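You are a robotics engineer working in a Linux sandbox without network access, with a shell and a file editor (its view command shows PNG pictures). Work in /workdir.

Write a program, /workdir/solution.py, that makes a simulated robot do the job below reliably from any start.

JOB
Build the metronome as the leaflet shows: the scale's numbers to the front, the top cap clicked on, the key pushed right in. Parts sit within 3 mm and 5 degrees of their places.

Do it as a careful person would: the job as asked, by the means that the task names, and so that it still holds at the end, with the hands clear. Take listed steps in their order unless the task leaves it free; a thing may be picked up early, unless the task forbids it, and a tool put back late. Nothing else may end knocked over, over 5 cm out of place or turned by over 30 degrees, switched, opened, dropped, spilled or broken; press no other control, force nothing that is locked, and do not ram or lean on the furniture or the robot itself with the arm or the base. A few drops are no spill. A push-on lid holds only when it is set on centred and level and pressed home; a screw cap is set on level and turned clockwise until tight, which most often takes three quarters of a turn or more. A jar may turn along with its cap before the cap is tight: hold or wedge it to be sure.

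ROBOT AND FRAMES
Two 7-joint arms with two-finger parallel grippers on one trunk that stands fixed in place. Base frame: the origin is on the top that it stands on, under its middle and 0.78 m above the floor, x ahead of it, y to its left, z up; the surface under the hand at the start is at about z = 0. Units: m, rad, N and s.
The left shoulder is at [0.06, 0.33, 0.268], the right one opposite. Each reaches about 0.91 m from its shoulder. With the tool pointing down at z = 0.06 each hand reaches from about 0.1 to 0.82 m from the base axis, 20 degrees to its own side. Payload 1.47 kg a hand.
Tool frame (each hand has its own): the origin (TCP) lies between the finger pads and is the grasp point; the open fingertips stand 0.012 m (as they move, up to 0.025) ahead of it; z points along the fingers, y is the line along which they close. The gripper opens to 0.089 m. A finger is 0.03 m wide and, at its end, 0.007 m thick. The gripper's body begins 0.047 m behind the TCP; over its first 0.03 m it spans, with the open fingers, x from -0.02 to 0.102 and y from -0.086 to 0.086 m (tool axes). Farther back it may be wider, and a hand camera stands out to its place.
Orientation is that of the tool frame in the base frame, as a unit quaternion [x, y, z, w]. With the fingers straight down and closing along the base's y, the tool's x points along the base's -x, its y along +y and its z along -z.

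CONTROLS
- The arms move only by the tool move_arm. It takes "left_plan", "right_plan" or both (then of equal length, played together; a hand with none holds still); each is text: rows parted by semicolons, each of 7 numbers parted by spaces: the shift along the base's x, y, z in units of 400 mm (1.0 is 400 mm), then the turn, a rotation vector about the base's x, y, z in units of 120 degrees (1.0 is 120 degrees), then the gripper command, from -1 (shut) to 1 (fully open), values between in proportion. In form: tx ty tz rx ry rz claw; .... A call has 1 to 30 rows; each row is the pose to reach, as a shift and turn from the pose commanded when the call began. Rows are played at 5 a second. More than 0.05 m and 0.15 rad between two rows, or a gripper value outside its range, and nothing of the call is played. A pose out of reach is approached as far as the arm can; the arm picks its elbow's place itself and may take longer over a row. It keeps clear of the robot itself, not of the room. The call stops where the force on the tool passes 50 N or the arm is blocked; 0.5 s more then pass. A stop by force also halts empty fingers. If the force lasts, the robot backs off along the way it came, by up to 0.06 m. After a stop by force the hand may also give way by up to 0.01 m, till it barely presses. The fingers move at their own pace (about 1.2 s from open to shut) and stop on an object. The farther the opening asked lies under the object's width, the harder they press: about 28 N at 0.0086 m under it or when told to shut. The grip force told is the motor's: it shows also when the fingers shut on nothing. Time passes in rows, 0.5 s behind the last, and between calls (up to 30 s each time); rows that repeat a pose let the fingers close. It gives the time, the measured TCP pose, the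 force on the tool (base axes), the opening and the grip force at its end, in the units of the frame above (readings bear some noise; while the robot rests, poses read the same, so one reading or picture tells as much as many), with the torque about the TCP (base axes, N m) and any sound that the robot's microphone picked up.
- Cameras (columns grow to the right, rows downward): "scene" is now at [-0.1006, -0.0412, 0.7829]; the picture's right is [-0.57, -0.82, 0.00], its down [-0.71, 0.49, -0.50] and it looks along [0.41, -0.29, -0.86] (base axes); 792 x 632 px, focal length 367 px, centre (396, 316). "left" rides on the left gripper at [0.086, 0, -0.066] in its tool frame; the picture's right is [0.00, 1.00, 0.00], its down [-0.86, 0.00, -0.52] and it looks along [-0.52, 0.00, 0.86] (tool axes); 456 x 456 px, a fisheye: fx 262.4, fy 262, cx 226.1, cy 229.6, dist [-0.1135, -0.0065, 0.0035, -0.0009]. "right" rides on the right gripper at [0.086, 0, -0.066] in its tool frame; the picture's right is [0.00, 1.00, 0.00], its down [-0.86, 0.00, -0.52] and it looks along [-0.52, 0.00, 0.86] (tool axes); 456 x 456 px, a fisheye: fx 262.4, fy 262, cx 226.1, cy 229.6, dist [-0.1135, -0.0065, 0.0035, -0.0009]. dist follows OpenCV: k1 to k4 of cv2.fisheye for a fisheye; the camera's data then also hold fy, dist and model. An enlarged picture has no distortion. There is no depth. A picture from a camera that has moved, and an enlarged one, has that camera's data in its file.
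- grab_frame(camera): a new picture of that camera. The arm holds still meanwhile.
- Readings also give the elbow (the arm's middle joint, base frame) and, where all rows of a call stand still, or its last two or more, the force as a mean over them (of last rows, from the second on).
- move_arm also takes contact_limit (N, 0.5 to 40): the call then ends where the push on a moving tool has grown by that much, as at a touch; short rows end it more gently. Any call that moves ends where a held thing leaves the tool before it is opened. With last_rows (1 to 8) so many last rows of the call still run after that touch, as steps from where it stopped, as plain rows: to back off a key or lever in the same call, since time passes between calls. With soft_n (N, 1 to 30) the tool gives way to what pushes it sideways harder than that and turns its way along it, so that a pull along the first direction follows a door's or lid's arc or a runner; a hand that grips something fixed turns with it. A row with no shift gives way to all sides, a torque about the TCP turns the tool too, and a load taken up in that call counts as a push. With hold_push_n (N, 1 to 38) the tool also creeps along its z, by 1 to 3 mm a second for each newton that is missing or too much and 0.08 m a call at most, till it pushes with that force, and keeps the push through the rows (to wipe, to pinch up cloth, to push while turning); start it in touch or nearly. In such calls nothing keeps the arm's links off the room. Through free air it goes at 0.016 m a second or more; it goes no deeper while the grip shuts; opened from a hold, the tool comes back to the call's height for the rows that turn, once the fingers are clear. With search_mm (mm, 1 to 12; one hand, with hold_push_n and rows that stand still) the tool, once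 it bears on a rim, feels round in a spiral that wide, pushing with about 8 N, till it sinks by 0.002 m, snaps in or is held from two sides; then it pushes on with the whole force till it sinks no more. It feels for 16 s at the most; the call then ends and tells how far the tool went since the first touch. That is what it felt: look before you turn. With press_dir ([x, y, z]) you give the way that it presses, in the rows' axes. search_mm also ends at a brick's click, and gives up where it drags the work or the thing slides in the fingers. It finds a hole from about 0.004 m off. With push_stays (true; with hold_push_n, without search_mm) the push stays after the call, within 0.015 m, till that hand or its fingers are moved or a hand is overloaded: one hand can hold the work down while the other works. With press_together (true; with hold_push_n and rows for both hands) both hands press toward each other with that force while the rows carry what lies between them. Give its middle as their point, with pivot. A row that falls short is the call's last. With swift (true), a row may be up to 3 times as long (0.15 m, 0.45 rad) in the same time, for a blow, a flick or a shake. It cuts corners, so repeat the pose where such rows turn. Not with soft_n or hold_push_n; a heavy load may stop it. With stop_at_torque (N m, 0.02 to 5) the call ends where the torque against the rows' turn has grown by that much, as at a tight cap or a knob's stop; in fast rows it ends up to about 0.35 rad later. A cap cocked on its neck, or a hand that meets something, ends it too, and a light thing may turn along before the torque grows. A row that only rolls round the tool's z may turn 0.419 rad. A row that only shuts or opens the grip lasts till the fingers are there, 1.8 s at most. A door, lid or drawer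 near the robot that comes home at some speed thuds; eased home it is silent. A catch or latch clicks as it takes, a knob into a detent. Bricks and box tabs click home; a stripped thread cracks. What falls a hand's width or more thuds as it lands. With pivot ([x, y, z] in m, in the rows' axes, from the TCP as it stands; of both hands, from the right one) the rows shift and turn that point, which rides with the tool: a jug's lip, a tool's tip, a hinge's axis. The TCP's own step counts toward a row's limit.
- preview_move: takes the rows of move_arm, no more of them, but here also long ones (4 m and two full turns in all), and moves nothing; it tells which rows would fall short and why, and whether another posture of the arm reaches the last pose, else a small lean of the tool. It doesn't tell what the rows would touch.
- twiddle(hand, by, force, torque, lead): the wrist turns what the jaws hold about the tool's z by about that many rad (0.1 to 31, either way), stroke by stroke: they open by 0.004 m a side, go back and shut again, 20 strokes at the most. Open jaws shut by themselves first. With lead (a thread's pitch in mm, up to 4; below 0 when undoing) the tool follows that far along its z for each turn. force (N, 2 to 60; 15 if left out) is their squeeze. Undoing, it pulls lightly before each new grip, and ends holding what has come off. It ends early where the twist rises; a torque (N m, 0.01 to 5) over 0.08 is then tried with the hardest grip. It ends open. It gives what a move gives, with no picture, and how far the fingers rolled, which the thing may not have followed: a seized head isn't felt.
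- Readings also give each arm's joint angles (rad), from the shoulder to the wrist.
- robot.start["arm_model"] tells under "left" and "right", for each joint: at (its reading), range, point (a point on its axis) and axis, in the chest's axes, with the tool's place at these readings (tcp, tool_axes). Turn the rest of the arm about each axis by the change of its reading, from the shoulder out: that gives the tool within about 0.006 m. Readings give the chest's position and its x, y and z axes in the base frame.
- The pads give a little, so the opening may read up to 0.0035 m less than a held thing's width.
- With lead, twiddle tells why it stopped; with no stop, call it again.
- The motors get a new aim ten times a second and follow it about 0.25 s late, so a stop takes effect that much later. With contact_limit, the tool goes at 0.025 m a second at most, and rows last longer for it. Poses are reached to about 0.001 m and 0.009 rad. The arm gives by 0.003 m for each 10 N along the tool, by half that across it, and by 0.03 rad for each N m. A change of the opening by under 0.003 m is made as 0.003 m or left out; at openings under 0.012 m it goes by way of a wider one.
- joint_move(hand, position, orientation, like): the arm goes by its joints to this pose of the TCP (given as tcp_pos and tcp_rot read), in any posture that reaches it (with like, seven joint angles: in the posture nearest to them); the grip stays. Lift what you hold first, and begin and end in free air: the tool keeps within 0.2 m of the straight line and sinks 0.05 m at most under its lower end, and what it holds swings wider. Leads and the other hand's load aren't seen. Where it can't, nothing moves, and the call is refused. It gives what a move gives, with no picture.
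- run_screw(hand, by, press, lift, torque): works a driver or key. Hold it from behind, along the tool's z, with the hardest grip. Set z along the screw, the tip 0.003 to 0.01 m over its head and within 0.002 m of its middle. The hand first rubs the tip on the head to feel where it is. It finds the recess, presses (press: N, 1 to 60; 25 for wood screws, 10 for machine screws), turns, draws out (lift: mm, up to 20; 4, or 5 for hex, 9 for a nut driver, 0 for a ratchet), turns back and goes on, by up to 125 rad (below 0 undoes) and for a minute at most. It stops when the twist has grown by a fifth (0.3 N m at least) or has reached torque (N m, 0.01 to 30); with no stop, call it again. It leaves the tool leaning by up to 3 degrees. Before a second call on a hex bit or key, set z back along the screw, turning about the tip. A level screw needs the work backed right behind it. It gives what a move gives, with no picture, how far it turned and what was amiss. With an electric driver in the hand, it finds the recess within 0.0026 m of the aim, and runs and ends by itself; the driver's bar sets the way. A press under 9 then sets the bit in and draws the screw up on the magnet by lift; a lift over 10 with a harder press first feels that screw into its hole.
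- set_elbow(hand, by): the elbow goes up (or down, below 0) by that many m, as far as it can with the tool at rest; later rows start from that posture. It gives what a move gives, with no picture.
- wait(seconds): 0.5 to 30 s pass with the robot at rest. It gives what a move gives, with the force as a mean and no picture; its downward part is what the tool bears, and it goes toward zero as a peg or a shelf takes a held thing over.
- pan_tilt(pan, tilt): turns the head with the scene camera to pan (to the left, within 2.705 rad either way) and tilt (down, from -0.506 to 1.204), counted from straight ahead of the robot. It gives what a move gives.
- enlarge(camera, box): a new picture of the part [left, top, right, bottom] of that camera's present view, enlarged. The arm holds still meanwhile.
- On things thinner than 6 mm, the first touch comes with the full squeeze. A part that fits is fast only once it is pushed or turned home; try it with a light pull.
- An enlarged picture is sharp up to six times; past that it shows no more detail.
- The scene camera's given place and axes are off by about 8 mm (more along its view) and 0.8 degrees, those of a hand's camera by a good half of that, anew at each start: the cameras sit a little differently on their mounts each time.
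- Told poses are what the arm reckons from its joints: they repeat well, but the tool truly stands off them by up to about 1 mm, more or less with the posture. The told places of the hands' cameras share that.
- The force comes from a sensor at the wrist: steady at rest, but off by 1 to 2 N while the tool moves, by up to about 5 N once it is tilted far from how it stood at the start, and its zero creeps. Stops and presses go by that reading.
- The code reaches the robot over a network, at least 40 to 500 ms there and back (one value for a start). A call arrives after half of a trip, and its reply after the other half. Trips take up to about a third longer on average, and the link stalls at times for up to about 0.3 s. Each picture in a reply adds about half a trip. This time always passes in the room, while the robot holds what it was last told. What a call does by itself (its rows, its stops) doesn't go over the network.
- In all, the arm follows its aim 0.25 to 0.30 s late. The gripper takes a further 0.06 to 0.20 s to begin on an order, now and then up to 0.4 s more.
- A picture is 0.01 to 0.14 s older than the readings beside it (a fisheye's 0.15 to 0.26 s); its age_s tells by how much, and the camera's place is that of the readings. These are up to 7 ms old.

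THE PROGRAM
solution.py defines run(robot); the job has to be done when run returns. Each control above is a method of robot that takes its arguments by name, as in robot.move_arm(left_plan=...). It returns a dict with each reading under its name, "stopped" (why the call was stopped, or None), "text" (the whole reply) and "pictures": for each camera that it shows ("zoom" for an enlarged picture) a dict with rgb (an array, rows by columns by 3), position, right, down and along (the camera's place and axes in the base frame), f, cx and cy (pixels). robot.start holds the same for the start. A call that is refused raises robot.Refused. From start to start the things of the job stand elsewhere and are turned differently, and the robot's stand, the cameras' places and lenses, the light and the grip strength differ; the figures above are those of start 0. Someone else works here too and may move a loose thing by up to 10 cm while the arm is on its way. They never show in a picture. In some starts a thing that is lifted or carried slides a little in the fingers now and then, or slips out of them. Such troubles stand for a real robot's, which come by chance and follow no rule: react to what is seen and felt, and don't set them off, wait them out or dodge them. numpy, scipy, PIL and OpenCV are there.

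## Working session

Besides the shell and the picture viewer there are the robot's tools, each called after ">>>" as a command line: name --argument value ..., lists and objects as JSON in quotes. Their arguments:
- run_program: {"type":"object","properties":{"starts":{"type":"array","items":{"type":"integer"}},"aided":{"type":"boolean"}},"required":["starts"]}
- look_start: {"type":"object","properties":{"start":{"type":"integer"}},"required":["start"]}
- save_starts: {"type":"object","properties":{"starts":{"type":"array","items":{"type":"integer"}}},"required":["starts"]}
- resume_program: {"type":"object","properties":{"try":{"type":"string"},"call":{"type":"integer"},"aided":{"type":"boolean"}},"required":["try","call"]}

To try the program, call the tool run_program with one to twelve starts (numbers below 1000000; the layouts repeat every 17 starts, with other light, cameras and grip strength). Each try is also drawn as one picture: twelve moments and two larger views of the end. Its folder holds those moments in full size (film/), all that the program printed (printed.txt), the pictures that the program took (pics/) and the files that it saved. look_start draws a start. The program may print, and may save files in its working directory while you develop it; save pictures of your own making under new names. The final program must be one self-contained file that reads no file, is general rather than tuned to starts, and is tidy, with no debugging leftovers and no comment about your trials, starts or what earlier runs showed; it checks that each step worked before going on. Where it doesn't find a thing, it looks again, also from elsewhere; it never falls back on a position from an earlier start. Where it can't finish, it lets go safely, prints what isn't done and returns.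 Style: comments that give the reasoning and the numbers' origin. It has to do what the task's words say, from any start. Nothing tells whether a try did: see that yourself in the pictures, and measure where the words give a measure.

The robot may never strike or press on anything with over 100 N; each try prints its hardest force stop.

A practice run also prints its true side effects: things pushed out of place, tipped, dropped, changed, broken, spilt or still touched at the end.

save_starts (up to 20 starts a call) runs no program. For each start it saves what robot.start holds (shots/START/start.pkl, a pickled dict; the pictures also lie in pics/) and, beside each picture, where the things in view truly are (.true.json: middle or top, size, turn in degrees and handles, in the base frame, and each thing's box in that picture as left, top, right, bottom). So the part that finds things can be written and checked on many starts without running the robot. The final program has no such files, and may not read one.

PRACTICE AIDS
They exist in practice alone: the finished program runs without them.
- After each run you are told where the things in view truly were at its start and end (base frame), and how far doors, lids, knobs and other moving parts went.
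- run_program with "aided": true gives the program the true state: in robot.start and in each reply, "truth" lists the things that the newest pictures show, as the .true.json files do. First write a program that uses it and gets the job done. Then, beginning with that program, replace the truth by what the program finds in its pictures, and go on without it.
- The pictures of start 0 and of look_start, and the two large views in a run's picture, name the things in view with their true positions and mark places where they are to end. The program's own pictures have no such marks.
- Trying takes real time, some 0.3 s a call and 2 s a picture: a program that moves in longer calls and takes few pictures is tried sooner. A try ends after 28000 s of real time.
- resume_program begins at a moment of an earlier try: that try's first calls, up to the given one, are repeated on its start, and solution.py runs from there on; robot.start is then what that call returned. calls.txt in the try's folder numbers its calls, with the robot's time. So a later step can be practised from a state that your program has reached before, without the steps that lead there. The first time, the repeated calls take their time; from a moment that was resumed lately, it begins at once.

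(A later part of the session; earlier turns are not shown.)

```bash
cd /workdir && cat src/e_vision.py src/f_camera.py
```

```text
# -------------------------------------------------------------------- vision

def camera_pose(picture):
    pose = shift(*picture["position"])
    axes = np.array([picture["right"], picture["down"], picture["along"]]).T
    pose[:3, :3] = Rotation.from_matrix(axes).as_matrix()
    return pose


def sample(image, pixels):
    pixels = pixels.astype(np.float32)
    return cv2.remap(image, pixels[..., 0], pixels[..., 1], cv2.INTER_LINEAR,
                     borderMode=cv2.BORDER_REPLICATE)


class View:
    """An enlarged picture, with the tool's pose and the camera's mount on it."""

    def __init__(self, picture, tool, mount, opening):
        self.rgb, self.focal = picture["rgb"], picture["f"]
        self.centre = np.array([picture["cx"], picture["cy"]]) - 0.5
        self.tool, self.mount = tool, mount
        self.hand = (hand_shape(opening), tool)
        # The root brings edges in the shade up to those in the light.
        self.image = cv2.GaussianBlur(np.sqrt((self.rgb.astype(np.float32) + 4) / 259), (0, 0), 0.8)

    @property
    def camera(self):
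        return self.tool @ self.mount

    def project(self, points):
        local = apply(inv(self.camera), points)
        return self.focal * local[..., :2] / np.maximum(local[..., 2:], 1e-6) + self.centre

    def shows(self, points, screens=()):
        pixels = self.project(points)
        shown = ((pixels > 4) & (pixels < np.array(self.rgb.shape[1::-1]) - 5)).all(axis=1)
        for shape, pose in [self.hand, *screens]:
            back = inv(pose)
            shown[shown] = ~shape.hides(apply(back, points[shown]), place_of(back @ self.camera))
        return shown

    def edges(self, shape, pose, screens=()):
        """The shape's edge points that this picture would show."""
        edges = shape.outline(place_of(inv(pose) @ self.camera))
        return edges[self.shows(apply(pose, edges[:, :3]), screens)]

    def match(self, shape, pose, reach, screens=()):
        """Seeks an edge in the picture within reach of each seen edge point."""
        edges = self.edges(shape, pose, screens)
        return Matches(self, edges, pose, reach) if len(edges) > 3 else None


class Matches:
    """For edge points of a shape, the lines in a picture that they belong on."""

    def __init__(self, view, edges, pose, reach):
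        self.view, self.points = view, edges[:, :3]
        pixels = view.project(apply(pose, self.points))
        along = unit(view.project(apply(pose, self.points + 0.1 * MM * edges[:, 3:])) - pixels)
        self.normals = along[:, ::-1] * (1, -1)
        depth = apply(inv(view.camera) @ pose, self.points)[:, 2]
        self.pixel = depth / view.focal                 # a pixel's size at each point
        span = np.maximum(reach / self.pixel, 2.0)[:, None]
        steps = np.arange(-np.ceil(span.max()) - 2, np.ceil(span.max()) + 3)
        across = pixels[:, None] + steps[None, :, None] * self.normals[:, None]
        # Averaging along the edge takes out the grain.
        strips = [sample(view.image, across + side * along[:, None])
                  for side in np.linspace(-3, 3, 5)]
        slope = norm(np.gradient(np.mean(strips, axis=0), axis=1), axis=2)
        before, here, after = slope[:, :-2], slope[:, 1:-1], slope[:, 2:]
        steps = steps[1:-1]
        peaks = (here >= before) & (here > after) & (np.abs(steps) <= span)
        best = (peaks * here * np.exp(-(steps / span) ** 2)).argmax(axis=1)
        pick = np.arange(len(best)), best
        bend = np.maximum(2 * here[pick] - before[pick] - after[pick], 1e-9)
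        offset = steps[best] + np.clip((after[pick] - before[pick]) / (2 * bend), -0.5, 0.5)
        self.targets = pixels + offset[:, None] * self.normals
        # An edge counts as far as it stands out from the grain and runs the right way.
        strength = (peaks * here)[pick] ** 2
        lengthwise = (norm(strips[-1] - strips[0], axis=2)[:, 1:-1][pick] / 6) ** 2
        self.trust = strength / (strength + 8 * lengthwise + 0.008 ** 2)

    def misses(self, pose):
        """How far each point lies off its line, in m at the thing."""
        pixels = self.view.project(apply(pose, self.points))
        return ((pixels - self.targets) * self.normals).sum(axis=1) * self.pixel


def fit(arrange, spreads, start, reaches=(3, 2, 1.2, 0.8, 0.8)):
    """Finds the numbers that lay shapes on the edges in pictures.

    arrange(numbers) gives a list of (view, shape, pose, screens). spreads tells
    how far from zero each number is expected, and reaches how far edges are
    sought in each round, in mm; start is the first guess, in spreads. Returns the
    numbers and the share of the edge points that lie on an edge in the end.
    """
    scaled = start

    def misses(scaled):
        return np.concatenate([found.misses(item[2]) for found, item
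                               in zip(matches, arrange(scaled * spreads)) if found])

    for reach in reaches:
        matches = [view.match(shape, pose, reach * MM, screens)
                   for view, shape, pose, screens in arrange(scaled * spreads)]
        if not any(matches):
            return scaled * spreads, 0.0
        trust = np.concatenate([found.trust for found in matches if found])
        # An edge is known to half a pixel, and its bevel adds a fifth of a mm.
        noise = np.hypot(np.concatenate([found.pixel for found in matches if found]) / 2, 0.2 * MM)
        miss = misses(scaled)
        slopes = np.stack([(misses(scaled + step) - miss) / 0.01
                           for step in 0.01 * np.eye(len(scaled))], axis=1)
        change = np.zeros(len(scaled))
        for _ in range(4):
            scale = np.maximum(noise, reach * MM / 3)
            weights = trust / (1 + ((miss + slopes @ change) / scale) ** 2)
            # Neighbours on an edge err alike: about ten count as one.
            weighted = slopes.T * weights / (10 * scale ** 2)
            change = -np.linalg.solve(weighted @ slopes + np.eye(len(scaled)),
                                      weighted @ miss + scaled)
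        scaled = scaled + change
    return scaled * spreads, np.mean(trust * np.exp(-(misses(scaled) / (2.5 * noise)) ** 2))


def directions(image):
    """For each pixel, which way an edge runs there and how clearly.

    A direction is given by its doubled angle, which is the same for light on
    dark and dark on light.
    """
    dy, dx = np.gradient(image, axis=(0, 1))
    doubled = np.dstack([(dy * dy - dx * dx).sum(axis=2), (-2 * dx * dy).sum(axis=2)])
    return doubled / ((dx * dx + dy * dy).sum(axis=2, keepdims=True) + 0.02 ** 2)


def doubled(tangents):
    angle = 2 * np.arctan2(tangents[..., 1], tangents[..., 0])
    return np.stack([np.cos(angle), np.sin(angle)], axis=-1)


def guesses(view, shape, pose, spreads, screens, about, count):
    """The likeliest of many random changes to a pose, in spreads."""
    edges = view.edges(shape, pose, screens)
    if not count or not len(edges):
        return []
    edges = edges[::len(edges) // 200 + 1]
    changes = np.random.default_rng(0).normal(0, 1.3, (4000, 6))
    turns = Rotation.from_rotvec((changes * spreads)[:, 3:]).as_matrix()

    def project(points):
        points = apply(inv(about) @ pose, points) @ turns.transpose(0, 2, 1)
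        return view.project(apply(about, points + (changes * spreads)[:, None, :3]))

    pixels = project(edges[:, :3])
    tangents = project(edges[:, :3] + MM * edges[:, 3:]) - pixels
    blur = max(MM * view.focal / norm(place_of(about) - place_of(view.camera)), 1.0)
    field = sample(cv2.GaussianBlur(directions(view.image), (0, 0), blur), pixels)
    chosen = []
    for index in np.argsort(-(field * doubled(tangents)).sum(axis=(1, 2))):
        if all(np.abs(pixels[index] - pixels[other]).max() > 3 * blur for other in chosen):
            chosen.append(index)
            if len(chosen) == count:
                break
    return list(changes[chosen])


def fit_pose(views, shape, pose, spreads, screens=(), about=None, tries=0):
    """Refines a pose, from itself and from so many tries further off.

    spreads are three shifts (mm) and three turns (degrees) in the frame about, by
    default the shape's own. Returns the pose and its share of edges found.
    """
    about = pose if about is None else about
    within = inv(about) @ pose
    spreads = np.array(spreads) * np.repeat([MM, DEG], 3)

    def arrange(six):
        return [(view, shape, about @ nudge(six) @ within, screens) for view in views]

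    starts = [np.zeros(6)] + guesses(views[0], shape, pose, spreads, screens, about, tries)
    # Of two fits that are about as good, the nearer one is the likelier.
    numbers, share = max((fit(arrange, spreads, start) for start in starts),
                         key=lambda result: result[1] - 0.01 * norm(result[0] / (spreads + 1e-9)))
    return about @ nudge(numbers) @ within, share


def sweep(view, shape, middle, half_size, yaws, count):
    """The likeliest poses of an upright shape in a level area around middle.

    The picture is laid flat at each height where the shape has level edges.
    There the edges look the same wherever the shape stands, so that one
    correlation tries all places.
    """
    cell = max(1.2 * norm(place_of(view.camera) - middle) / view.focal, 0.7 * MM)
    margin = int(norm(shape.points()[:, :2], axis=1).max() / cell) + 3
    xs, ys = (np.arange(-int(half / cell) - margin, int(half / cell) + margin + 1) * cell
              for half in half_size)
    grid = np.stack(np.meshgrid(xs, ys, 0.0), axis=-1).reshape(-1, 3) + middle
    fields = {}

    def field(height):
        if height not in fields:
            pixels = view.project(grid + (0, 0, height)).reshape(len(ys), len(xs), 2)
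            inside = ((pixels > 1) & (pixels < np.array(view.rgb.shape[1::-1]) - 2)).all(axis=2)
            fields[height] = directions(sample(view.image, pixels)) * inside[..., None]
        return fields[height]

    found = []
    for yaw in yaws:
        edges = shape.outline(apply(turn(z=-yaw), place_of(view.camera) - middle))
        edges = edges[np.abs(edges[:, 5]) < 0.01]
        cells = np.round(apply(turn(z=yaw), edges[:, :3])[:, :2] / cell).astype(int) + margin
        angles = doubled(apply(turn(z=yaw), edges[:, 3:]))
        heights = edges[:, 2].round(3)
        score = 0
        for height in np.unique(heights):
            on = heights == height
            stamp = np.zeros((2 * margin + 1, 2 * margin + 1, 2), np.float32)
            np.add.at(stamp, (cells[on, 1], cells[on, 0]), angles[on])
            score = score + cv2.matchTemplate(field(height), stamp, cv2.TM_CCORR) / len(edges)
        score = cv2.GaussianBlur(score, (0, 0), 0.7)
        rows, columns = np.nonzero(score == cv2.dilate(score, np.ones((9, 9))))
        for index in np.argsort(-score[rows, columns])[:count]:
            row, column = rows[index], columns[index]
            place = middle + np.array([xs[column + margin], ys[row + margin], 0])
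            found.append((score[row, column], shift(*place) @ turn(z=yaw)))
    poses = []
    for _, pose in sorted(found, key=lambda item: -item[0]):
        if all(norm(place_of(pose) - place_of(other)) > 4 * MM
               or abs(wrap(yaw_of(pose) - yaw_of(other))) > 20 * DEG for other in poses):
            poses.append(pose)
            if len(poses) == count:
                break
    return poses


class Camera:
    """The camera on a hand."""

    def __init__(self, robot, arm):
        self.robot, self.arm = robot, arm
        self.lens = robot.start["pictures"][arm.side]
        self.told_mount = inv(arm.pose) @ camera_pose(self.lens)
        self.mount = self.told_mount

    def look(self, points, margin=0.0):
        """An enlarged picture that holds the points, with a margin round them."""
        lens = self.lens
        local = apply(inv(self.arm.pose @ self.mount), points)
        angle = np.minimum(np.arccos(unit(local)[:, 2]), 1.1)
        radius = angle * np.polyval([*lens["dist"][::-1], 1], angle ** 2)
        pixels = lens["f"] * radius[:, None] * unit(local[:, :2]) + (lens["cx"], lens["cy"])
        size = np.array(lens["rgb"].shape[1::-1])
        extra = lens["f"] * margin / norm(local, axis=1).mean()
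        low, high = pixels.min(axis=0) - extra, pixels.max(axis=0) + extra
        # No smaller than a sixth, past which nothing is gained, and off the fisheye's rim.
        middle = np.clip((low + high) / 2, size / 7, size * 6 / 7)
        low = np.maximum(np.minimum(low, middle - size / 12), size / 20)
        high = np.minimum(np.maximum(high, middle + size / 12), size * 19 / 20)
        box = [int(round(number)) for number in (*low, *high)]
        picture = self.robot.enlarge(camera=self.arm.side, box=box)["pictures"]["zoom"]
        # The picture's data give the tool's pose more finely than the readings do.
        tool = camera_pose(picture) @ inv(self.told_mount)
        return View(picture, tool, self.mount, self.arm.opening)

    def calibrate(self, sightings, points):
        """Finds the mount with which all sightings of one fixed thing agree.

        Each sighting is a view and the pose at which it showed the thing.
        Returns the thing's true pose and the worst view's miss in pixels.
        """
        targets = [view.project(apply(pose, points)) for view, pose in sightings]
        first, mount = sightings[0][1], self.mount
        level = shift(first[0, 3], first[1, 3], BOARD_TOP) @ turn(z=yaw_of(first))
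        # The mount's stated error; the thing is level on the board as far as the arm is true.
        spreads = np.array([4 * MM] * 3 + [0.5 * DEG] * 3 + [20 * MM, 20 * MM, 0.4 * MM]
                           + [0.15 * DEG, 0.15 * DEG, 3 * DEG])

        def misses(scaled):
            numbers, parts = scaled * spreads, []
            for (view, _), target in zip(sightings, targets):
                view.mount = self.mount = mount @ nudge(numbers[:6])
                parts.append(view.project(apply(level @ nudge(numbers[6:]), points)) - target)
            return np.array(parts)

        scaled = least_squares(lambda scaled: np.r_[misses(scaled).ravel(), scaled],
                               np.zeros(12), loss="soft_l1").x
        return level @ nudge((scaled * spreads)[6:]), norm(misses(scaled), axis=2).mean(axis=1).max()
```

```bash
cd /workdir && cat src/g_bench.py src/h_eyes.py
```

```text
# --------------------------------------------------------------------- bench

CLEAR = 10 * MM         # kept from all things on the way: rows cut corners by a few mm
TIGHT = 2 * MM          # the least room that the hand is lowered into: twice its error


class Bench:
    """What stands where: for keeping the hand clear and telling what hides what."""

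    def __init__(self, robot):
        self.shoulder = np.add(robot.start["chest position"],
                               robot.start["arm_model"]["right"]["point"][0])
        # The arm keeps its hand 80 mm from the axis of the column that it stands on.
        self.column = Shape().barrel((0, 0, -270), (0, 0, 50), 80)
        self.kit = make_kit()
        self.fittings, self.surroundings = fittings_shape(), surroundings_shape()
        self.board = None

    def __getitem__(self, name):
        return next(part for part in self.kit if part.name == name)

    def loose(self):
        return [part for part in self.kit if not part.fitted]

    def put(self, part, pose):
        """Gives the part a new pose. What is fitted on the plinth goes along with that."""
        if part.base is None:
            for other in self.kit[1:]:
                if other.fitted:
                    other.pose = pose @ inv(part.pose) @ other.pose
        part.pose = pose

    def in_holder(self, part, pose):
        return (part.holder is not None and tilt_of(pose) < 10 * DEG
                and norm(place_of(self.board @ part.holder) - place_of(pose)) < 8 * MM)

    def things(self, *without):
        return [(self.fittings, self.board)] + [(part.shape, part.pose) for part in self.kit
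                                                if part.pose is not None and part not in without]

    def gap(self, points, enough, *without):
        """How far the points are from the nearest thing, up to enough."""
        for shape, pose in [(self.surroundings, self.board), (self.column, shift(*self.shoulder)),
                            *self.things(*without)]:
            enough = shape.gap(apply(inv(pose), points), enough)
        return enough

    def rest_yaw(self, tool):
        """The yaw at which the wrist is unwound there: the camera faces away from the shoulder."""
        outward = place_of(tool) - self.shoulder
        return 0.8 * np.arctan2(outward[1], outward[0])

    def winding(self, tool):
        """How far the wrist is wound. Wound far to the right, the elbow swings toward the head."""
        return wrap(yaw_of(tool) - self.rest_yaw(tool), middle=20 * DEG)

    def spare_reach(self, tool):
        """By how much the arm could fold further at this pose.

        The wrist joint lies 0.247 m behind the TCP and 0.076 m aside, toward the
        shoulder. The elbow's stop keeps it 0.134 m from there.
        """
        shoulder = apply(inv(tool), self.shoulder)
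        return np.hypot(norm(shoulder[:2]) - 0.076, shoulder[2] + 0.247) - 0.134

    def room_for(self, part, grip, pose):
        """The open hand's clearance at the part, were it there, and on its way up."""
        tool, gap = pose @ grip.pose, CLEAR
        skin = apply(tool, hand_skin(grip.opening))
        if self.spare_reach(tool) < 8 * MM or skin[:, 2].min() < BOARD_TOP + TIGHT:
            return 0.0
        for rise in (0, 0.015, 0.03, 0.05):
            if gap > TIGHT:
                gap = self.gap(skin + (0, 0, rise), gap, part)
        return gap

    def takes(self, part, pose, grips):
        """Yields the ways to take the part at pose: their worth, the grip and the twin pose."""
        for grip in grips:
            for twin in part.twins:
                room = self.room_for(part, grip, pose @ twin)
                if room > TIGHT:
                    # Room counts most, then a sure grip, then an unwound wrist.
                    wound = sum(self.winding(end @ grip.pose) ** 2 for end in (pose @ twin, part.goal()))
                    yield min(room, 6 * MM) / MM - grip.rank - wound / 6, grip, pose @ twin

    def grips_for(self, part, pose):
        return [grip for grip in part.grips if not grip.makeshift and self.room_for(part, grip, pose) > TIGHT]

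    def free_places(self, part):
        """Poses on the mat where the part could stand well apart, the nearest first."""
        places = [self.board @ shift(x, y) for x in (-0.04, -0.01, 0.02) for y in np.arange(-0.3, 0.31, 0.04)]
        for place in sorted(places, key=lambda place: norm(place_of(place) - place_of(part.pose))):
            for spin in spins(12):
                if self.gap(apply(place @ spin, part.shape.points()), 2 * CLEAR, part) > 1.5 * CLEAR:
                    yield place @ spin

    def plan(self, part):
        """The part's next move: to its seat (None), or to a place where it can be taken for that."""
        for_seat = self.grips_for(part, part.goal())
        if part.at_seat():
            for _, grip, pose in sorted(self.takes(part, part.pose, for_seat), key=lambda take: -take[0]):
                if norm(turn_of(inv(part.goal()) @ pose)) < 12 * DEG:
                    return grip, pose, None
            raise Trouble("the hand can't get at the %s" % part.name)
        takes = sorted(self.takes(part, part.pose, part.grips), key=lambda take: -take[0])
        for _, grip, pose in takes:
            if grip in for_seat:
                return grip, pose, None
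        for place in self.free_places(part) if takes else ():
            if any(worth > 4 for worth, _, _ in self.takes(part, place, for_seat)):
                for _, grip, pose in takes[:3]:
                    if self.room_for(part, grip, place) > 2 * TIGHT:
                        return grip, pose, place
        raise Trouble("the hand can't get at the %s" % part.name)


class Hand:
    """The working hand: goes round things, and keeps track of what it holds."""

    def __init__(self, robot, bench):
        self.arm, self.bench = Arm(robot, "right"), bench
        self.part = None        # the part in the fingers
        self.grip = None        # the grip on it
        self.width = None       # the opening on it
        self.source = None      # where it was taken
        self.taken = None       # its pose in the tool's frame as it was taken
        self.hold = None        # and as it was last seen

    def route(self, goal):
        """Rows that lead round or over things to goal, no higher than they must."""
        bench, start = self.bench, self.arm.aim
        swing = bench.rest_yaw(goal) + bench.winding(goal) - self.arm.wound_yaw()
        if self.part:
            skin = np.vstack([hand_skin(self.width), apply(self.hold, self.part.shape.points())])
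        else:
            skin = np.vstack([hand_skin(self.arm.opening), hand_skin(self.arm.asked)])

        def gap(pose):
            points = apply(pose, skin)
            return bench.gap(points, min(CLEAR, points[:, 2].min() - BOARD_TOP), self.part)

        ends, known = [(end[:2, 3], gap(end)) for end in (start, goal)], {}

        def clear(pose):
            """Close to an end of the way, it may be as tight as it is there."""
            least = min(there + norm(pose[:2, 3] - place) / 4 for place, there in ends)
            return bench.spare_reach(pose) > 2 * MM and gap(pose) > min(least, CLEAR) - 1.5 * MM

        def passable(first, last, by):
            key = (first.tobytes(), last.tobytes())
            if key not in known:
                poses = rows_between(first, last, 0.012, by)
                known[key] = all(map(clear, poses[::-5] + poses))
            return known[key]

        def legs(stop, out, back):
            first, last = at_height(start, out), at_height(goal, back)
            if stop is None:
                return [(start, first, 0), (first, last, swing), (last, goal, 0)]
            corners = [start, first] + [moved_to(end, (*stop, height)) for end, height in (
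                (start, out), (start, max(out, back)), (goal, max(out, back)), (goal, back))]
            corners += [last, goal]
            return list(zip(corners, corners[1:], (0, 0, 0, swing, 0, 0, 0)))

        def cost(way):
            """Height counts double: a part that slips should not fall far."""
            return len(way) * 0.01 + sum(norm((a - b)[:3, 3] * (1, 1, 2)) for a, b, _ in way)

        # The wrist turns on the way or, where there is no room for that, at a stop.
        stops = [None, start[:2, 3], goal[:2, 3]] + [
            apply(bench.board, (-0.03, y, 0))[:2] for y in np.arange(-0.3, 0.31, 0.1)]
        heights = [end[2, 3] + rise for end in (start, goal)
                   for rise in (0, 0.015, 0.03, 0.06, 0.1, 0.15, 0.22, 0.3)]
        for way in sorted((legs(stop, out, back) for stop in stops
                           for out in heights for back in heights), key=cost):
            if all(passable(*leg) for leg in way[-1:] + way):
                return [pose for first, last, by in way if by or not np.allclose(first, last)
                        for pose in rows_between(first, last, 0.025, by) + [last]]
        raise Trouble("there is no clear way for the hand")

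    def play(self, poses, **options):
        """Plays rows; returns whether they all ran. Raises if the part is lost."""
        stopped = self.arm.play(poses, **options)
        note("stop", stopped) if stopped else None
        if self.part:
            self.part.pose = self.arm.pose @ self.hold
            if "left the tool" in (stopped or "") or self.arm.opening < self.width / 2:
                name, self.part.pose, self.part = self.part.name, None, None
                raise Trouble("the %s slipped out of the fingers" % name)
        return not stopped

    def travel(self, goal):
        self.arm.trim()
        if not self.play(self.route(goal) + [goal]):
            raise Trouble("the arm was stopped on its way")
        note("aim", inv(self.arm.aim) @ self.arm.pose) if norm(place_of(self.arm.aim) - place_of(self.arm.pose)) > 1.5 * MM else None

    def right_posture(self):
        """Flips the arm back, off the board's right end, where the upper arm stands upright."""
        if self.arm.flipped():
            self.play(self.route(hand_pose(self.bench.shoulder + (0.08, -0.44, 0.06), -70 * DEG)))
            self.arm.flip_back()
            note("flip", self.arm.joints)

    def slide(self, goal, step=0.012, rest=0, **options):
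        """Goes straight to goal; returns whether it got there."""
        return self.play(rows_between(self.arm.aim, goal, step) + [goal] * rest, **options)

    def slide_by(self, way, step=0.012, rest=0, **options):
        return self.slide(shift(*way) @ self.arm.aim, step, rest, **options)

    def close_on(self, part, grip):
        self.arm.grip(0.0)
        # The pads give by up to 3.5 mm.
        if not max(grip.width - 4 * MM, grip.width / 3) < self.arm.opening < grip.width + 3 * MM:
            raise Trouble("the fingers shut to %.1f mm on the %s" % (self.arm.opening / MM, part.name))
        self.part, self.grip, self.width, self.source = part, grip, self.arm.opening, part.pose
        self.taken = self.hold = inv(self.arm.pose) @ part.pose

    def open(self, opening):
        self.part = None
        self.arm.grip(opening)

    def draw_off(self):
        """Opens the empty fingers a little and rises to where they can open fully."""
        self.open(max(self.arm.opening + 0.006, 0.02))
        skin = apply(self.arm.aim, hand_skin(FULL_OPENING))
        rise = max(np.arange(0.03, 0.13, 0.015), key=lambda rise: self.bench.gap(skin + (0, 0, rise), CLEAR))
        self.slide_by((0, 0, rise), 0.005, contact_limit=8)


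class Backstop:
    """The left hand, which keeps the loose plinth from sliding away from the key."""

    def __init__(self, robot):
        self.arm, self.trail, self.touching = Arm(robot, "left"), [], False
        self.way = self.free = None

    def park(self):
        """Out of the right arm's way, passing in front of the lamp."""
        for place in ((0.24, self.arm.aim[1, 3], 0.46), (0.26, 0.3, 0.5)):
            self.arm.move(moved_to(self.arm.aim, place))

    def set_against(self, plinth):
        # Rolled by 35 degrees, the hand clears the case, and the shut fingers meet
        # the plinth's side with an edge half way up it.
        near = (plinth @ shift(0, 0.078, 0.008) @ turn(x=-35 * DEG) @ hand_pose((0, 0, 0), np.pi)
                @ shift(z=-finger_reach(0)))
        self.arm.set_opening(0)
        for pose in (moved_to(self.arm.aim, (0.24, 0.1, 0.3)), shift(-0.05, 0.03, 0.1) @ near, near):
            self.trail.append(self.arm.aim)
            if self.arm.move(pose, 0.025, rest=2):
                raise Trouble("the left arm was stopped on its way")
        self.trail.append(near)
        self.way, self.free = -plinth[:3, 1], self.arm.force
        if not self.arm.move(shift(*0.02 * self.way) @ near, 0.7 * MM, contact_limit=2.5):
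            raise Trouble("the left hand found no plinth")
        self.touching = True

    def push_back(self, push, reply):
        """Takes up two thirds of the key's push; the plinth's friction on the mat holds the rest."""
        if self.touching:
            self.arm.read(reply)
            missing = 0.67 * push - (self.free - self.arm.force) @ self.way
            if abs(missing) > 1.5:
                self.arm.move(shift(*0.3 * MM * missing * self.way) @ self.arm.aim)
            note("back", push, missing, (self.free - self.arm.force) @ self.way, self.arm.pose[1, 3] / MM)

    def withdraw(self):
        self.touching = False
        while self.trail:
            self.arm.move(self.trail.pop(), 0.025, rest=1)


# ---------------------------------------------------------------------- eyes

SURE = 0.55             # true fits find over half of their edges
FOUND = 0.42            # chance fits of all but the smallest part find a third at the most
GLIMPSED = 0.3          # enough where a part is known to be, though partly hidden
STANDING = (4, 4, 0.5, 0.3, 0.3, 5)     # spreads for a part that stands on the mat
IN_HAND = (2, 1, 2, 0.7, 1.5, 1)        # and for one in the fingers, in the tool's axes
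# For looking over the board: the y looked at, the distance and the hand's yaw.
LOOKOUTS = ((-0.2, 0.48, -90), (0.2, 0.38, -90), (0.03, 0.4, 90), (0.25, 0.3, 90),
            (-0.15, 0.42, 90), (-0.3, 0.42, 0), (0, 0.45, 0))


def best(results):
    return max(results, key=lambda result: result[1], default=(None, 0.0))


class Eyes:
    """Takes the camera round, and keeps the parts' poses on the bench up to date."""

    def __init__(self, robot, bench, hand):
        self.bench, self.hand, self.arm = bench, hand, hand.arm
        self.camera = Camera(robot, self.arm)

    def fly(self, place, yaw, lean=0):
        """A move high over the bench, for as long as nothing is known of it."""
        goal = hand_pose(place, yaw * DEG, lean * DEG)
        rows = rows_between(self.arm.aim, goal, swing=yaw * DEG - self.arm.wound_yaw())
        if self.arm.play(rows + [goal] * 2):
            raise Trouble("the arm was stopped on its way")

    def calibrate(self):
        plinth = self.bench["plinth"]

        def sight(view, middle, half_size, yaws):
            return best(fit_pose([view], plinth.shape, pose, (5, 5, 5, 0.5, 0.5, 2))
                        for pose in sweep(view, plinth.shape, middle, half_size, yaws, 3))

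        self.fly((0.2, -0.65, 0.33), -130)
        self.fly((0.29, -0.33, 0.33), -90, 20)
        view = self.camera.look([(0.1, -0.58, 0), (0.45, -0.08, 0)])
        first, share = sight(view, np.array([0.28, -0.33, BOARD_TOP]), (0.12, 0.2), np.arange(-20, 21, 4) * DEG)
        sightings, shares = [(view, first)], [share]
        for yaw, lean in ((110, 20), (90, -10), (30, 0), (-60, -10), (-150, 0)):
            place = (*first[:2, 3], 0.25) - 0.1 * hand_pose((0, 0, 0), yaw * DEG, lean * DEG)[:3, 2] * (1, 1, 0)
            self.fly(place, yaw, lean)
            view = self.camera.look(apply(first, plinth.shape.corners), 0.03)
            pose, share = sight(view, place_of(first), (0.03, 0.03), [yaw_of(first)])
            sightings.append((view, pose))
            shares.append(share)
        board, miss = self.camera.calibrate(sightings, np.array(rectangle((-60, 60), (-60, 60), 14)) * MM)
        note("board", board, "miss", miss, np.array(shares) * 100)
        self.bench.board = plinth.pose = board

    def look_at(self, point, distance, half_size, yaw=-90, slant=0):
        """Takes the empty hand to where it sees the point, from about that side."""
        self.arm.set_opening(FULL_OPENING)
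        skin = hand_skin(FULL_OPENING)
        for change in (0, 20, -20, 45, -45, 90, -90, 135, -135, 180):
            for lean in (18 - slant, 18 - slant / 2, 5, -10):
                pose = hand_pose((0, 0, 0), (yaw + change) * DEG, lean * DEG)
                # Past the fingers, the view is free round a line 18 degrees off the tool's axis.
                seen = place_of(self.camera.mount) + apply(turn(y=-18 * DEG), (0, 0, distance))
                pose = moved_to(pose, point - apply(pose, seen))
                if (self.bench.spare_reach(pose) > 0.02 and abs(self.bench.winding(pose)) < 150 * DEG
                        and self.bench.gap(apply(pose, skin), 3 * CLEAR) > 2 * CLEAR):
                    self.hand.travel(pose)
                    return self.camera.look([point], half_size)
        raise Trouble("there is no place to look from")

    def search(self, view, part, middle, half_size, lost):
        """The part's likeliest pose round middle, and its share of edges found."""
        bench = self.bench
        screens = bench.things(*lost)
        likely = [part.pose] if part.fitted else [part.goal()] if part.tries and part.base.fitted else []
        for pose in likely + ([] if part.holder is None else [bench.board @ part.holder]):
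            if view.shows(apply(pose, part.shape.corners)).all():
                pose, share = fit_pose([view], part.shape, pose, part.play, screens, tries=3)
                if share > FOUND:
                    return pose, 1.0
        if part.holder is not None:
            return None, 0.0

        def stands_free(pose):
            """What seems to stand within another thing is a part of that."""
            inside = min(part.shape.gap(apply(inv(pose) @ there, shape.points()), CLEAR)
                         for shape, there in screens)
            return min(inside, bench.gap(apply(pose, part.shape.corners), CLEAR, *lost) / 3) > -1.5 * MM

        yaws = np.arange(-40, 41, 4) if part.fitted else np.arange(0, 360 / len(part.twins), 8)
        poses = sweep(view, part.shape, np.r_[middle[:2], BOARD_TOP], half_size, yaws * DEG, 8)
        return best(result for result in (fit_pose([view], part.shape, pose, STANDING) for pose in poses)
                    if stands_free(result[0]))

    def survey(self, parts):
        """Looks over the board, from one place after another, till the parts are found."""
        bench = self.bench
        found = {part: (None, 0.0) for part in parts}
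        for y, distance, yaw in LOOKOUTS:
            # A part that has given trouble is looked for more thoroughly.
            lost = [part for part in parts if found[part][1] < min(SURE + 0.1 * max(part.tries - 2, 0), 1)]
            if not lost:
                break
            middle = apply(bench.board, (-0.02, y, 0))
            view = self.look_at(middle, distance, 0.45 * distance, yaw)
            for part in sorted(lost, key=lambda part: -part.size):
                pose, share = self.search(view, part, middle, (0.14, 0.4 * distance), lost)
                note("find", part.name, inv(bench.board) @ pose, share) if share > 0.4 else None
                if share > max(found[part][1], FOUND):
                    found[part] = pose, share
                    bench.put(part, pose)
                if found[part][1]:
                    lost.remove(part)
        for part in parts:
            if not part.fitted:
                part.pose = found[part][0]

    def see(self, part, turns=(np.eye(4),)):
        """Measures a part from where the hand is."""
        view = self.camera.look(part.corners(), 0.015)
        pose, share = best(fit_pose([view], part.shape, part.pose @ spin,
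                                    STANDING if part.holder is None else part.play,
                                    self.bench.things(part), tries=3) for spin in turns)
        note("see", part.name, inv(part.pose) @ pose, share)
        if share < 0.4:
            raise Trouble("the %s is not where it was" % part.name)
        part.pose = pose

    def see_held(self, views=None, must=True):
        """Measures how the part lies in the fingers: it may have slid down or swung."""
        hand, part = self.hand, self.hand.part
        views = views or [self.camera.look(part.corners(), 0.02)]
        tool, screens = views[0].tool, self.bench.things(part)

        def fit_slid(by, spreads, tries):
            return fit_pose(views, part.shape, shift(z=-by) @ tool @ hand.taken, spreads, screens,
                            tool @ shift(z=0.012), tries)

        pose, share = fit_slid(0, IN_HAND, 3)
        slid, slid_share = best(fit_slid(by, (4, 1, 4, 1, 8, 1), 2) for by in (6 * MM, 14 * MM))
        if slid_share > share + 0.08 and pose[2, 3] - slid[2, 3] > 3 * MM:
            pose, share, hand.taken = slid, slid_share, inv(tool) @ slid
            note("SLID")
        note("held", part.name, inv(tool @ hand.hold) @ pose, share, slid_share)
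        if share > GLIMPSED + 0.05:
            part.pose, hand.hold = pose, inv(tool) @ pose
        elif must:
            raise Trouble("the %s can't be made out in the fingers" % part.name)

    def line_up(self, part):
        """Holds the part off its seat and measures both in the same pictures."""
        hand, views = self.hand, []
        seen = self.bench["plinth"] if part.name == "key" else part.base
        for hover in part.hovers:
            hand.travel(part.goal(part.depth) @ shift(*hover) @ inv(hand.hold))
            mouth = apply(part.goal(part.depth), part.nose)
            views += [self.camera.look([*part.corners(), *seen.corners()], 0.008),
                      self.camera.look([mouth, apply(part.pose, part.nose)], 0.03)]
        self.see_held(views[-2:])
        pose, share = fit_pose(views, seen.shape, seen.pose, np.multiply(seen.play, 0.7), self.bench.things(seen), tries=3)
        note("base", seen.name, inv(seen.pose) @ pose, share)
        if share < GLIMPSED:
            raise Trouble("the %s is not where it was" % seen.name)
        if part.name != "case":     # which hides too much of the plinth for a close measure
            self.bench.put(seen, pose)

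    def inspect(self, part):
        """Measures a part on its seat, and those by it, from two sides. Returns them."""
        names = {"scale": [], "rod": ["scale"], "weight": ["scale", "rod"], "case": []}
        things = [self.bench[name] for name in names.get(part.name, [part.base.name])] + [part]
        size = max(thing.size for thing in things)
        views = [self.look_at(apply(part.pose, part.middle), 0.19 + size / 2, 0.02 + 0.6 * size, yaw, 40)
                 for yaw in sorted(part.sides, key=lambda yaw: abs(yaw * DEG - self.arm.wound_yaw()))]
        for thing in things:
            screens = self.bench.things(thing)
            pose, share = fit_pose(views, thing.shape, thing.pose, thing.play, screens, tries=4)
            if thing is part:
                # It may also stand proud of its seat.
                proud = fit_pose(views, part.shape, part.goal(5 * MM), np.add(part.play, 2), screens, tries=4)
                note("proud", inv(part.goal()) @ proud[0], proud[1])
                pose, share = proud if proud[1] > share + 0.1 else (pose, share)
            note("check", thing.name, inv(thing.goal() if thing.base else self.bench.board) @ pose, share)
            if share > GLIMPSED:
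                self.bench.put(thing, pose)
            elif thing is part or thing.name in ("scale", "rod"):
                thing.fitted = False
                raise Trouble("the %s is not on its seat" % thing.name)
        return things
```

```bash
cd /workdir && cat src/j_job.py; cat dev/logger.py; cat dev/ed.py; cat dev/n.sh
```

```text
# ----------------------------------------------------------------------- job

GIVE = 0.4 * MM         # of the arm and the pads together, for each newton of push
TRIES = 7               # for each part


class Job:
    def __init__(self, robot):
        self.bench = Bench(robot)
        self.hand = Hand(robot, self.bench)
        self.arm = self.hand.arm
        self.backstop = Backstop(robot)
        self.eyes = Eyes(robot, self.bench, self.hand)

    def over(self, part, tool):
        """The tool's pose, raised till the fingers are clear over the part and what stands by it."""
        top = max(other.corners()[:, 2].max() for other in self.bench.kit
                  if other is part or other.fitted and part.at_seat())
        return shift(z=max(top + 1.5 * CLEAR - apply(tool, hand_skin(0.018))[:, 2].min(), 0)) @ tool

    def grasp(self, part, grip):
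        """Looks at the part from over it and again from around it, and shuts the fingers on it."""
        hand, seated = self.hand, part.at_seat()
        self.arm.set_opening(max(grip.opening, 0.05))
        hand.travel(self.over(part, part.pose @ grip.pose))
        if not seated:
            self.eyes.see(part)
        tool = part.pose @ grip.pose
        self.arm.set_opening(grip.opening)
        hand.slide(at_height(tool, self.arm.aim[2, 3]), rest=2)
        hand.slide(tool, 0.005, rest=1, contact_limit=5)
        if norm(place_of(tool) - place_of(self.arm.pose)) > 2.5 * MM:
            raise Trouble("the fingers met something over the %s" % part.name)
        if not seated:
            self.eyes.see(part, part.look_alikes)
        hand.close_on(part, grip)

    def lift(self, part):
        """Lifts the part clear of the mat or its holder, even if it slides on the way."""
        hand = self.hand
        hand.slide_by((0, 0, 0.012) if not self.bench.in_holder(part, part.pose)
                      else 0.055 * part.pose[:3, 2], 0.006, rest=2)
        self.eyes.see_held()

    def feel_for_hole(self, way, free):
        """Lets the arm's own search find a hole. That moves the aim, which the force then tells."""
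        arm, aim = self.arm, self.arm.aim
        self.hand.play([aim] * 3, hold_push_n=5, search_mm=3, press_dir=way.tolist())
        if not arm.reply["stopped"]:
            arm.aim = moved_to(aim, place_of(arm.pose) + GIVE * (free - arm.force))

    def set_down(self, part, place):
        hand, down = self.hand, np.array([0, 0, -1.0])
        in_holder = self.bench.in_holder(part, place)
        over = shift(z=0.045 if in_holder else 0.015) @ place
        hand.travel(over @ inv(hand.hold))
        self.eyes.see_held(must=False)
        hand.slide(over @ inv(hand.hold), rest=1)
        free = self.arm.force
        hand.slide(shift(z=-0.008) @ place @ inv(hand.hold), 0.002, contact_limit=3)
        if in_holder and part.pose[2, 3] - place[2, 3] > 0.01:
            self.feel_for_hole(down, free)
            hand.slide_by(down * (part.pose[2, 3] - place[2, 3] + 0.008), 0.002, contact_limit=3)
        note("set down", inv(place) @ part.pose)

    def insert(self, part):
        """Leads the held part into its seat and presses it. Returns whether it felt home."""
        hand = self.hand
        for _ in range(4):
            self.eyes.line_up(part)
            way = part.goal()[:3, :3] @ part.way
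            off = part.goal(part.left_to_go()) @ inv(hand.hold)
            if part.name == "weight":
                # It passes the scale's top 3.6 mm off; the rod's tip finds its hole from 2 mm.
                back = apply(inv(part.base.goal()) @ part.goal(part.depth), part.nose)[0] - 2.2 * MM
                off = shift(*-max(back, 0) * part.goal()[:3, 0]) @ off
            self.arm.trim()
            hand.slide(off, 0.006, rest=1)
            free = self.arm.force
            hand.slide_by(way * (part.left_to_go() + 6 * MM), 0.002 if part.depth < 0.1 else 0.004,
                          contact_limit=3.5)
            note("left", part.left_to_go() / MM, "force", self.arm.force - free, "at", inv(part.goal()) @ part.pose)
            early = part.left_to_go() - part.depth
            if early > 3 * MM and part.name in ("scale", "rod"):
                # It has slid along its length, which the camera, looking along it, hardly sees.
                hand.taken = hand.hold = hand.taken @ shift(*early * part.way)
            elif early > -2 * MM and part.name in ("scale", "rod", "key"):
                self.feel_for_hole(way, free)
                note("search", "force", self.arm.force - free, "at", inv(part.goal()) @ part.pose)
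            if part.left_to_go() < part.depth - {"movement": 0, "cap": 0, "weight": 4}.get(part.name, 1.5) * MM:
                home = self.press(part, free)
                # Far past its seat, it has gone down beside the hole. The key may have slid in the fingers.
                if part.left_to_go() < 3 * MM and (part.left_to_go() > -5 * MM or part.name == "key"):
                    return home
            hand.slide_by(-way * max(part.depth + 3 * MM - part.left_to_go(), 5 * MM), 0.004)
            hand.slide(off, 0.006)
        raise Trouble("the %s does not go in" % part.name)

    def press(self, part, free):
        """Pushes the held part on in small steps. Returns whether it felt home.

        free is the force that was read in free air.
        """
        way = part.goal()[:3, :3] @ part.way

        def push_on(by):
            load = self.arm.force - free
            aside = load - way * (load @ way)
            if part.name == "key":
                # A quarter of the push, downward, keeps the movement from tipping on its pegs.
                aside[2] = min(aside[2] + 0.25 * load @ way, 0.5)
            self.hand.slide_by(way * by + 0.4 * GIVE * aside)
            push = (free - self.arm.force) @ way
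            self.backstop.push_back(push, self.arm.reply)
            profile.append("%.1f:%.0f%s" % (part.left_to_go() / MM, push, self.arm.reply.get("heard", "")))
            return push

        profile = []
        self.arm.heard, felt, push, stalls, home = "", [], 0, 0, False
        part.presses += 1
        sliding = min(1 + 5 * part.presses, 30)
        for _ in range(30):
            left = part.left_to_go()
            felt.append((left, push))
            # At a stop, 4.5 N more move the hand by under a mm.
            firm = any(push - before > 4.5 and there - left < MM for there, before in felt)
            if part.name == "cap":
                most, home = min(10 + 9 * part.presses, 37), "snap" in self.arm.heard and push > 14
            elif part.name == "key":
                sliding = max(sliding, push) if left > 2.5 * MM else sliding
                most, home = min(sliding + 11, 37), left < 2.5 * MM and firm and push > sliding + 6
            else:
                most, home = 6, left < 2.5 * MM and push > 5
            stalls += push > most
            if home or stalls > 3 or left < -9 * MM:
                break
            push = push_on(min(1.5 * MM, GIVE * (most + 3 - push)))
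        for _ in range(12):
            if push < 2.5:
                break
            push = push_on(-GIVE * min(push - 1, 6))
        note("press", *profile, "force", self.arm.force - free, home, inv(part.goal()) @ part.pose)
        return home or "snap" in self.arm.heard

    def stance(self, part):
        """The pose in which a part with play in its seat is let go.

        The rod can't stand free. It is leaned toward the key, whose push shifts its
        foot the other way, and a little to the front, so that the weight passes the scale.
        """
        if part.name == "rod":
            return part.goal() @ turn(1.4 * DEG, -0.35 * DEG)
        if part.name == "weight":
            # Let go half way, it ends on the rod's upper side, nearest to the middle.
            return part.base.goal() @ turn(1.0 * DEG, -0.15 * DEG) @ part.seat
        return part.goal()

    def settle(self, part):
        """Brings the held part into its stance and loosens the fingers, so that it comes to rest between them."""
        hand = self.hand
        if part.name in ("weight", "case"):
            hand.slide(at_height(self.arm.aim, self.arm.pose[2, 3] + MM))
        tool = at_height(self.stance(part) @ inv(hand.hold), self.arm.pose[2, 3])
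        hand.slide(tool, 0.7 * MM, rest=1)
        hand.slide_by(0.7 * (place_of(tool) - place_of(self.arm.pose)), rest=1)
        note("settle", inv(self.stance(part)) @ part.pose, self.arm.force)
        hand.open(hand.width + 3.5 * MM)
        hand.slide(self.arm.aim, rest=5)
        part.pose = self.stance(part)
        if part.name == "weight":
            part.base.pose = self.stance(part.base)

    def let_go(self, part):
        self.hand.open(self.hand.grip.opening)
        self.hand.slide(self.over(part, self.arm.aim), rest=1)
        self.backstop.withdraw()

    def fit_part(self, part):
        """Moves the part one step on: to a better place for taking it, into its seat, or home in it."""
        seated = part.at_seat()
        grip, part.pose, place = self.bench.plan(part)
        note("==", part.name, part.grips.index(grip), seated, place is not None and inv(self.bench.board) @ place)
        self.grasp(part, grip)
        if not seated:
            self.lift(part)
        if place is not None:
            self.set_down(part, place)
            self.let_go(part)
            return
        if part.name == "key":
            self.backstop.set_against(self.bench["plinth"].pose)
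        home = self.press(part, self.arm.force) if seated else self.insert(part)
        if part.name in ("scale", "rod", "weight", "case"):
            self.settle(part)
        else:
            part.pose = part.goal()
        self.let_go(part)
        for thing in self.eyes.inspect(part):
            if thing is part or thing.name in ("scale", "rod"):
                thing.fitted = thing.in_place()
        # A stop that was not felt clearly is felt for once more; the cap must be heard.
        if not home and (part.presses < 2 or part.name == "cap"):
            part.fitted = False
        if part.name == "rod" and part.presses < 3 and norm((part.pose - self.stance(part))[:3, 2]) > 1.5 * DEG:
            part.fitted = False

    def free_hands(self):
        """Leaves what is held in its seat or where it was taken, and draws both hands off."""
        hand, part = self.hand, self.hand.part
        if part and not part.at_seat():
            self.set_down(part, hand.source)
        if part:
            self.let_go(part)
        elif self.bench.board is not None:
            hand.draw_off()
        self.backstop.withdraw()

    def build(self):
        bench = self.bench
        self.backstop.park()
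        self.eyes.calibrate()
        trouble = None
        while bench.loose():
            part = bench.loose()[0]
            part.tries += 1
            if part.tries > TRIES:
                raise trouble or Trouble("the %s does not stay in its place" % part.name)
            try:
                if trouble:
                    self.free_hands()
                self.hand.right_posture()
                if trouble:
                    self.eyes.survey([bench["plinth"], *bench.loose()])
                elif part.pose is None:
                    self.eyes.survey(bench.loose())
                if part.pose is None:
                    raise Trouble("the %s is not to be seen" % part.name)
                self.fit_part(part)
                trouble = None
            except Trouble as reason:
                note("TROUBLE", reason)
                print("Trying again: %s." % reason)
                trouble = reason
        self.hand.travel(hand_pose(apply(bench.board, (-0.02, -0.25, 0.28)), -60 * DEG))

    def give_up(self, reason):
        try:
            self.free_hands()
        except Trouble:
            # The part can't be taken back, so it is lowered on the spot.
            self.arm.move(shift(z=-0.3) @ self.arm.aim, 0.004, contact_limit=3)
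            self.hand.open(self.arm.opening + 0.01)
            self.arm.move(shift(z=0.08) @ self.arm.aim, 0.005, contact_limit=8)
            self.backstop.withdraw()
        print("Stopped: %s. Not fitted: %s." % (
            reason, ", ".join(part.name for part in self.bench.loose()) or "nothing"))


def run(robot):
    job = Job(robot)
    try:
        job.build()
        print("The metronome is built.")
    except Trouble as reason:
        job.give_up(reason)

# ---- development harness (not part of the final program)
import pickle as _pk, traceback as _tb, cv2 as _cv
class _Log:
    def __init__(s,r):
        s._r=r; s.Refused=r.Refused; s.start=r.start; s.log=[]; s._add('start',{},r.start)
    def _add(s,n,k,o):
        o=dict(o); o['pictures']={c:{**p,'rgb':_cv.imencode('.png',p['rgb'])[1]} for c,p in o.get('pictures',{}).items()}
        s.log.append((n,k,o))
    def __getattr__(s,n):
        f=getattr(s._r,n)
        def g(**k):
            try: o=f(**k)
            except s._r.Refused as e:
                s.log.append((n,k,{'refused':str(e)})); raise
            s._add(n,k,o); return o
        return g
_run=run
def run(robot):
    global _LOG
    _LOG=r=_Log(robot)
    try: _run(r)
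    except Exception: _tb.print_exc(file=__import__('sys').stdout)
    finally: _pk.dump(r.log,open('log.pkl','wb'))

def heard(arm):
    import re
    return re.findall(r'heard[^\n;]*',arm.reply['text'])
def _fmt(x):
    if isinstance(x,np.ndarray):
        if x.shape==(4,4): x=np.r_[place_of(x)/MM,turn_of(x)/DEG]
        return '['+' '.join('%.1f'%v for v in x.ravel())+']'
    return '%.2f'%x if isinstance(x,(float,np.floating)) else str(x)
def note(*a):
    open('notes.txt','a').write('%d '%(len(_LOG.log)-1)+' '.join(map(_fmt,a))+'\n')
_fit_pose=fit_pose; _FITS=[]; _look=Camera.look
def _lk(s,*a,**k):
    v=_look(s,*a,**k); v.call=len(_LOG.log)-1; v.opening=s.arm.opening; return v
Camera.look=_lk
def fit_pose(views,shape,pose,spreads,screens=(),about=None,tries=0):
    r=_fit_pose(views,shape,pose,spreads,screens,about,tries)
    nm=lambda s:getattr(s,'name',None)
    _FITS.append(dict(views=[(v.call,v.tool,v.mount,v.opening) for v in views],shape=nm(shape),pose=pose,spreads=spreads,screens=[(nm(s),p) for s,p in screens],about=about,tries=tries,out=r))
    _pk.dump(_FITS,open('fits.pkl','wb'))
    return r
for _n in [n for n in list(globals()) if n.endswith('_shape')]:
    def _w(f,n):
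        def g(*a):
            s=f(*a); s.name=n[:-6]; return s
        return g
    globals()[_n]=_w(globals()[_n],_n)
import glob
def sub(key,*pairs):
    p=glob.glob(f'/workdir/src/{key}_*.py')[0]; s=open(p).read()
    for a,b in zip(pairs[::2],pairs[1::2]):
        assert s.count(a)==1,(s.count(a),a); s=s.replace(a,b)
    open(p,'w').write(s)
def between(key,a,b,new):
    p=glob.glob(f'/workdir/src/{key}_*.py')[0]; s=open(p).read()
    i=s.index(a); j=s.index(b,i+1) if b else len(s)
    open(p,'w').write(s[:i]+new+s[j:])
# usage: n.sh run [from-pattern]
sed -n "/${2:-.}/,\$p" /workdir/runs/$1/notes.txt | grep -v 'force on the tool changed' | cut -c1-220
```

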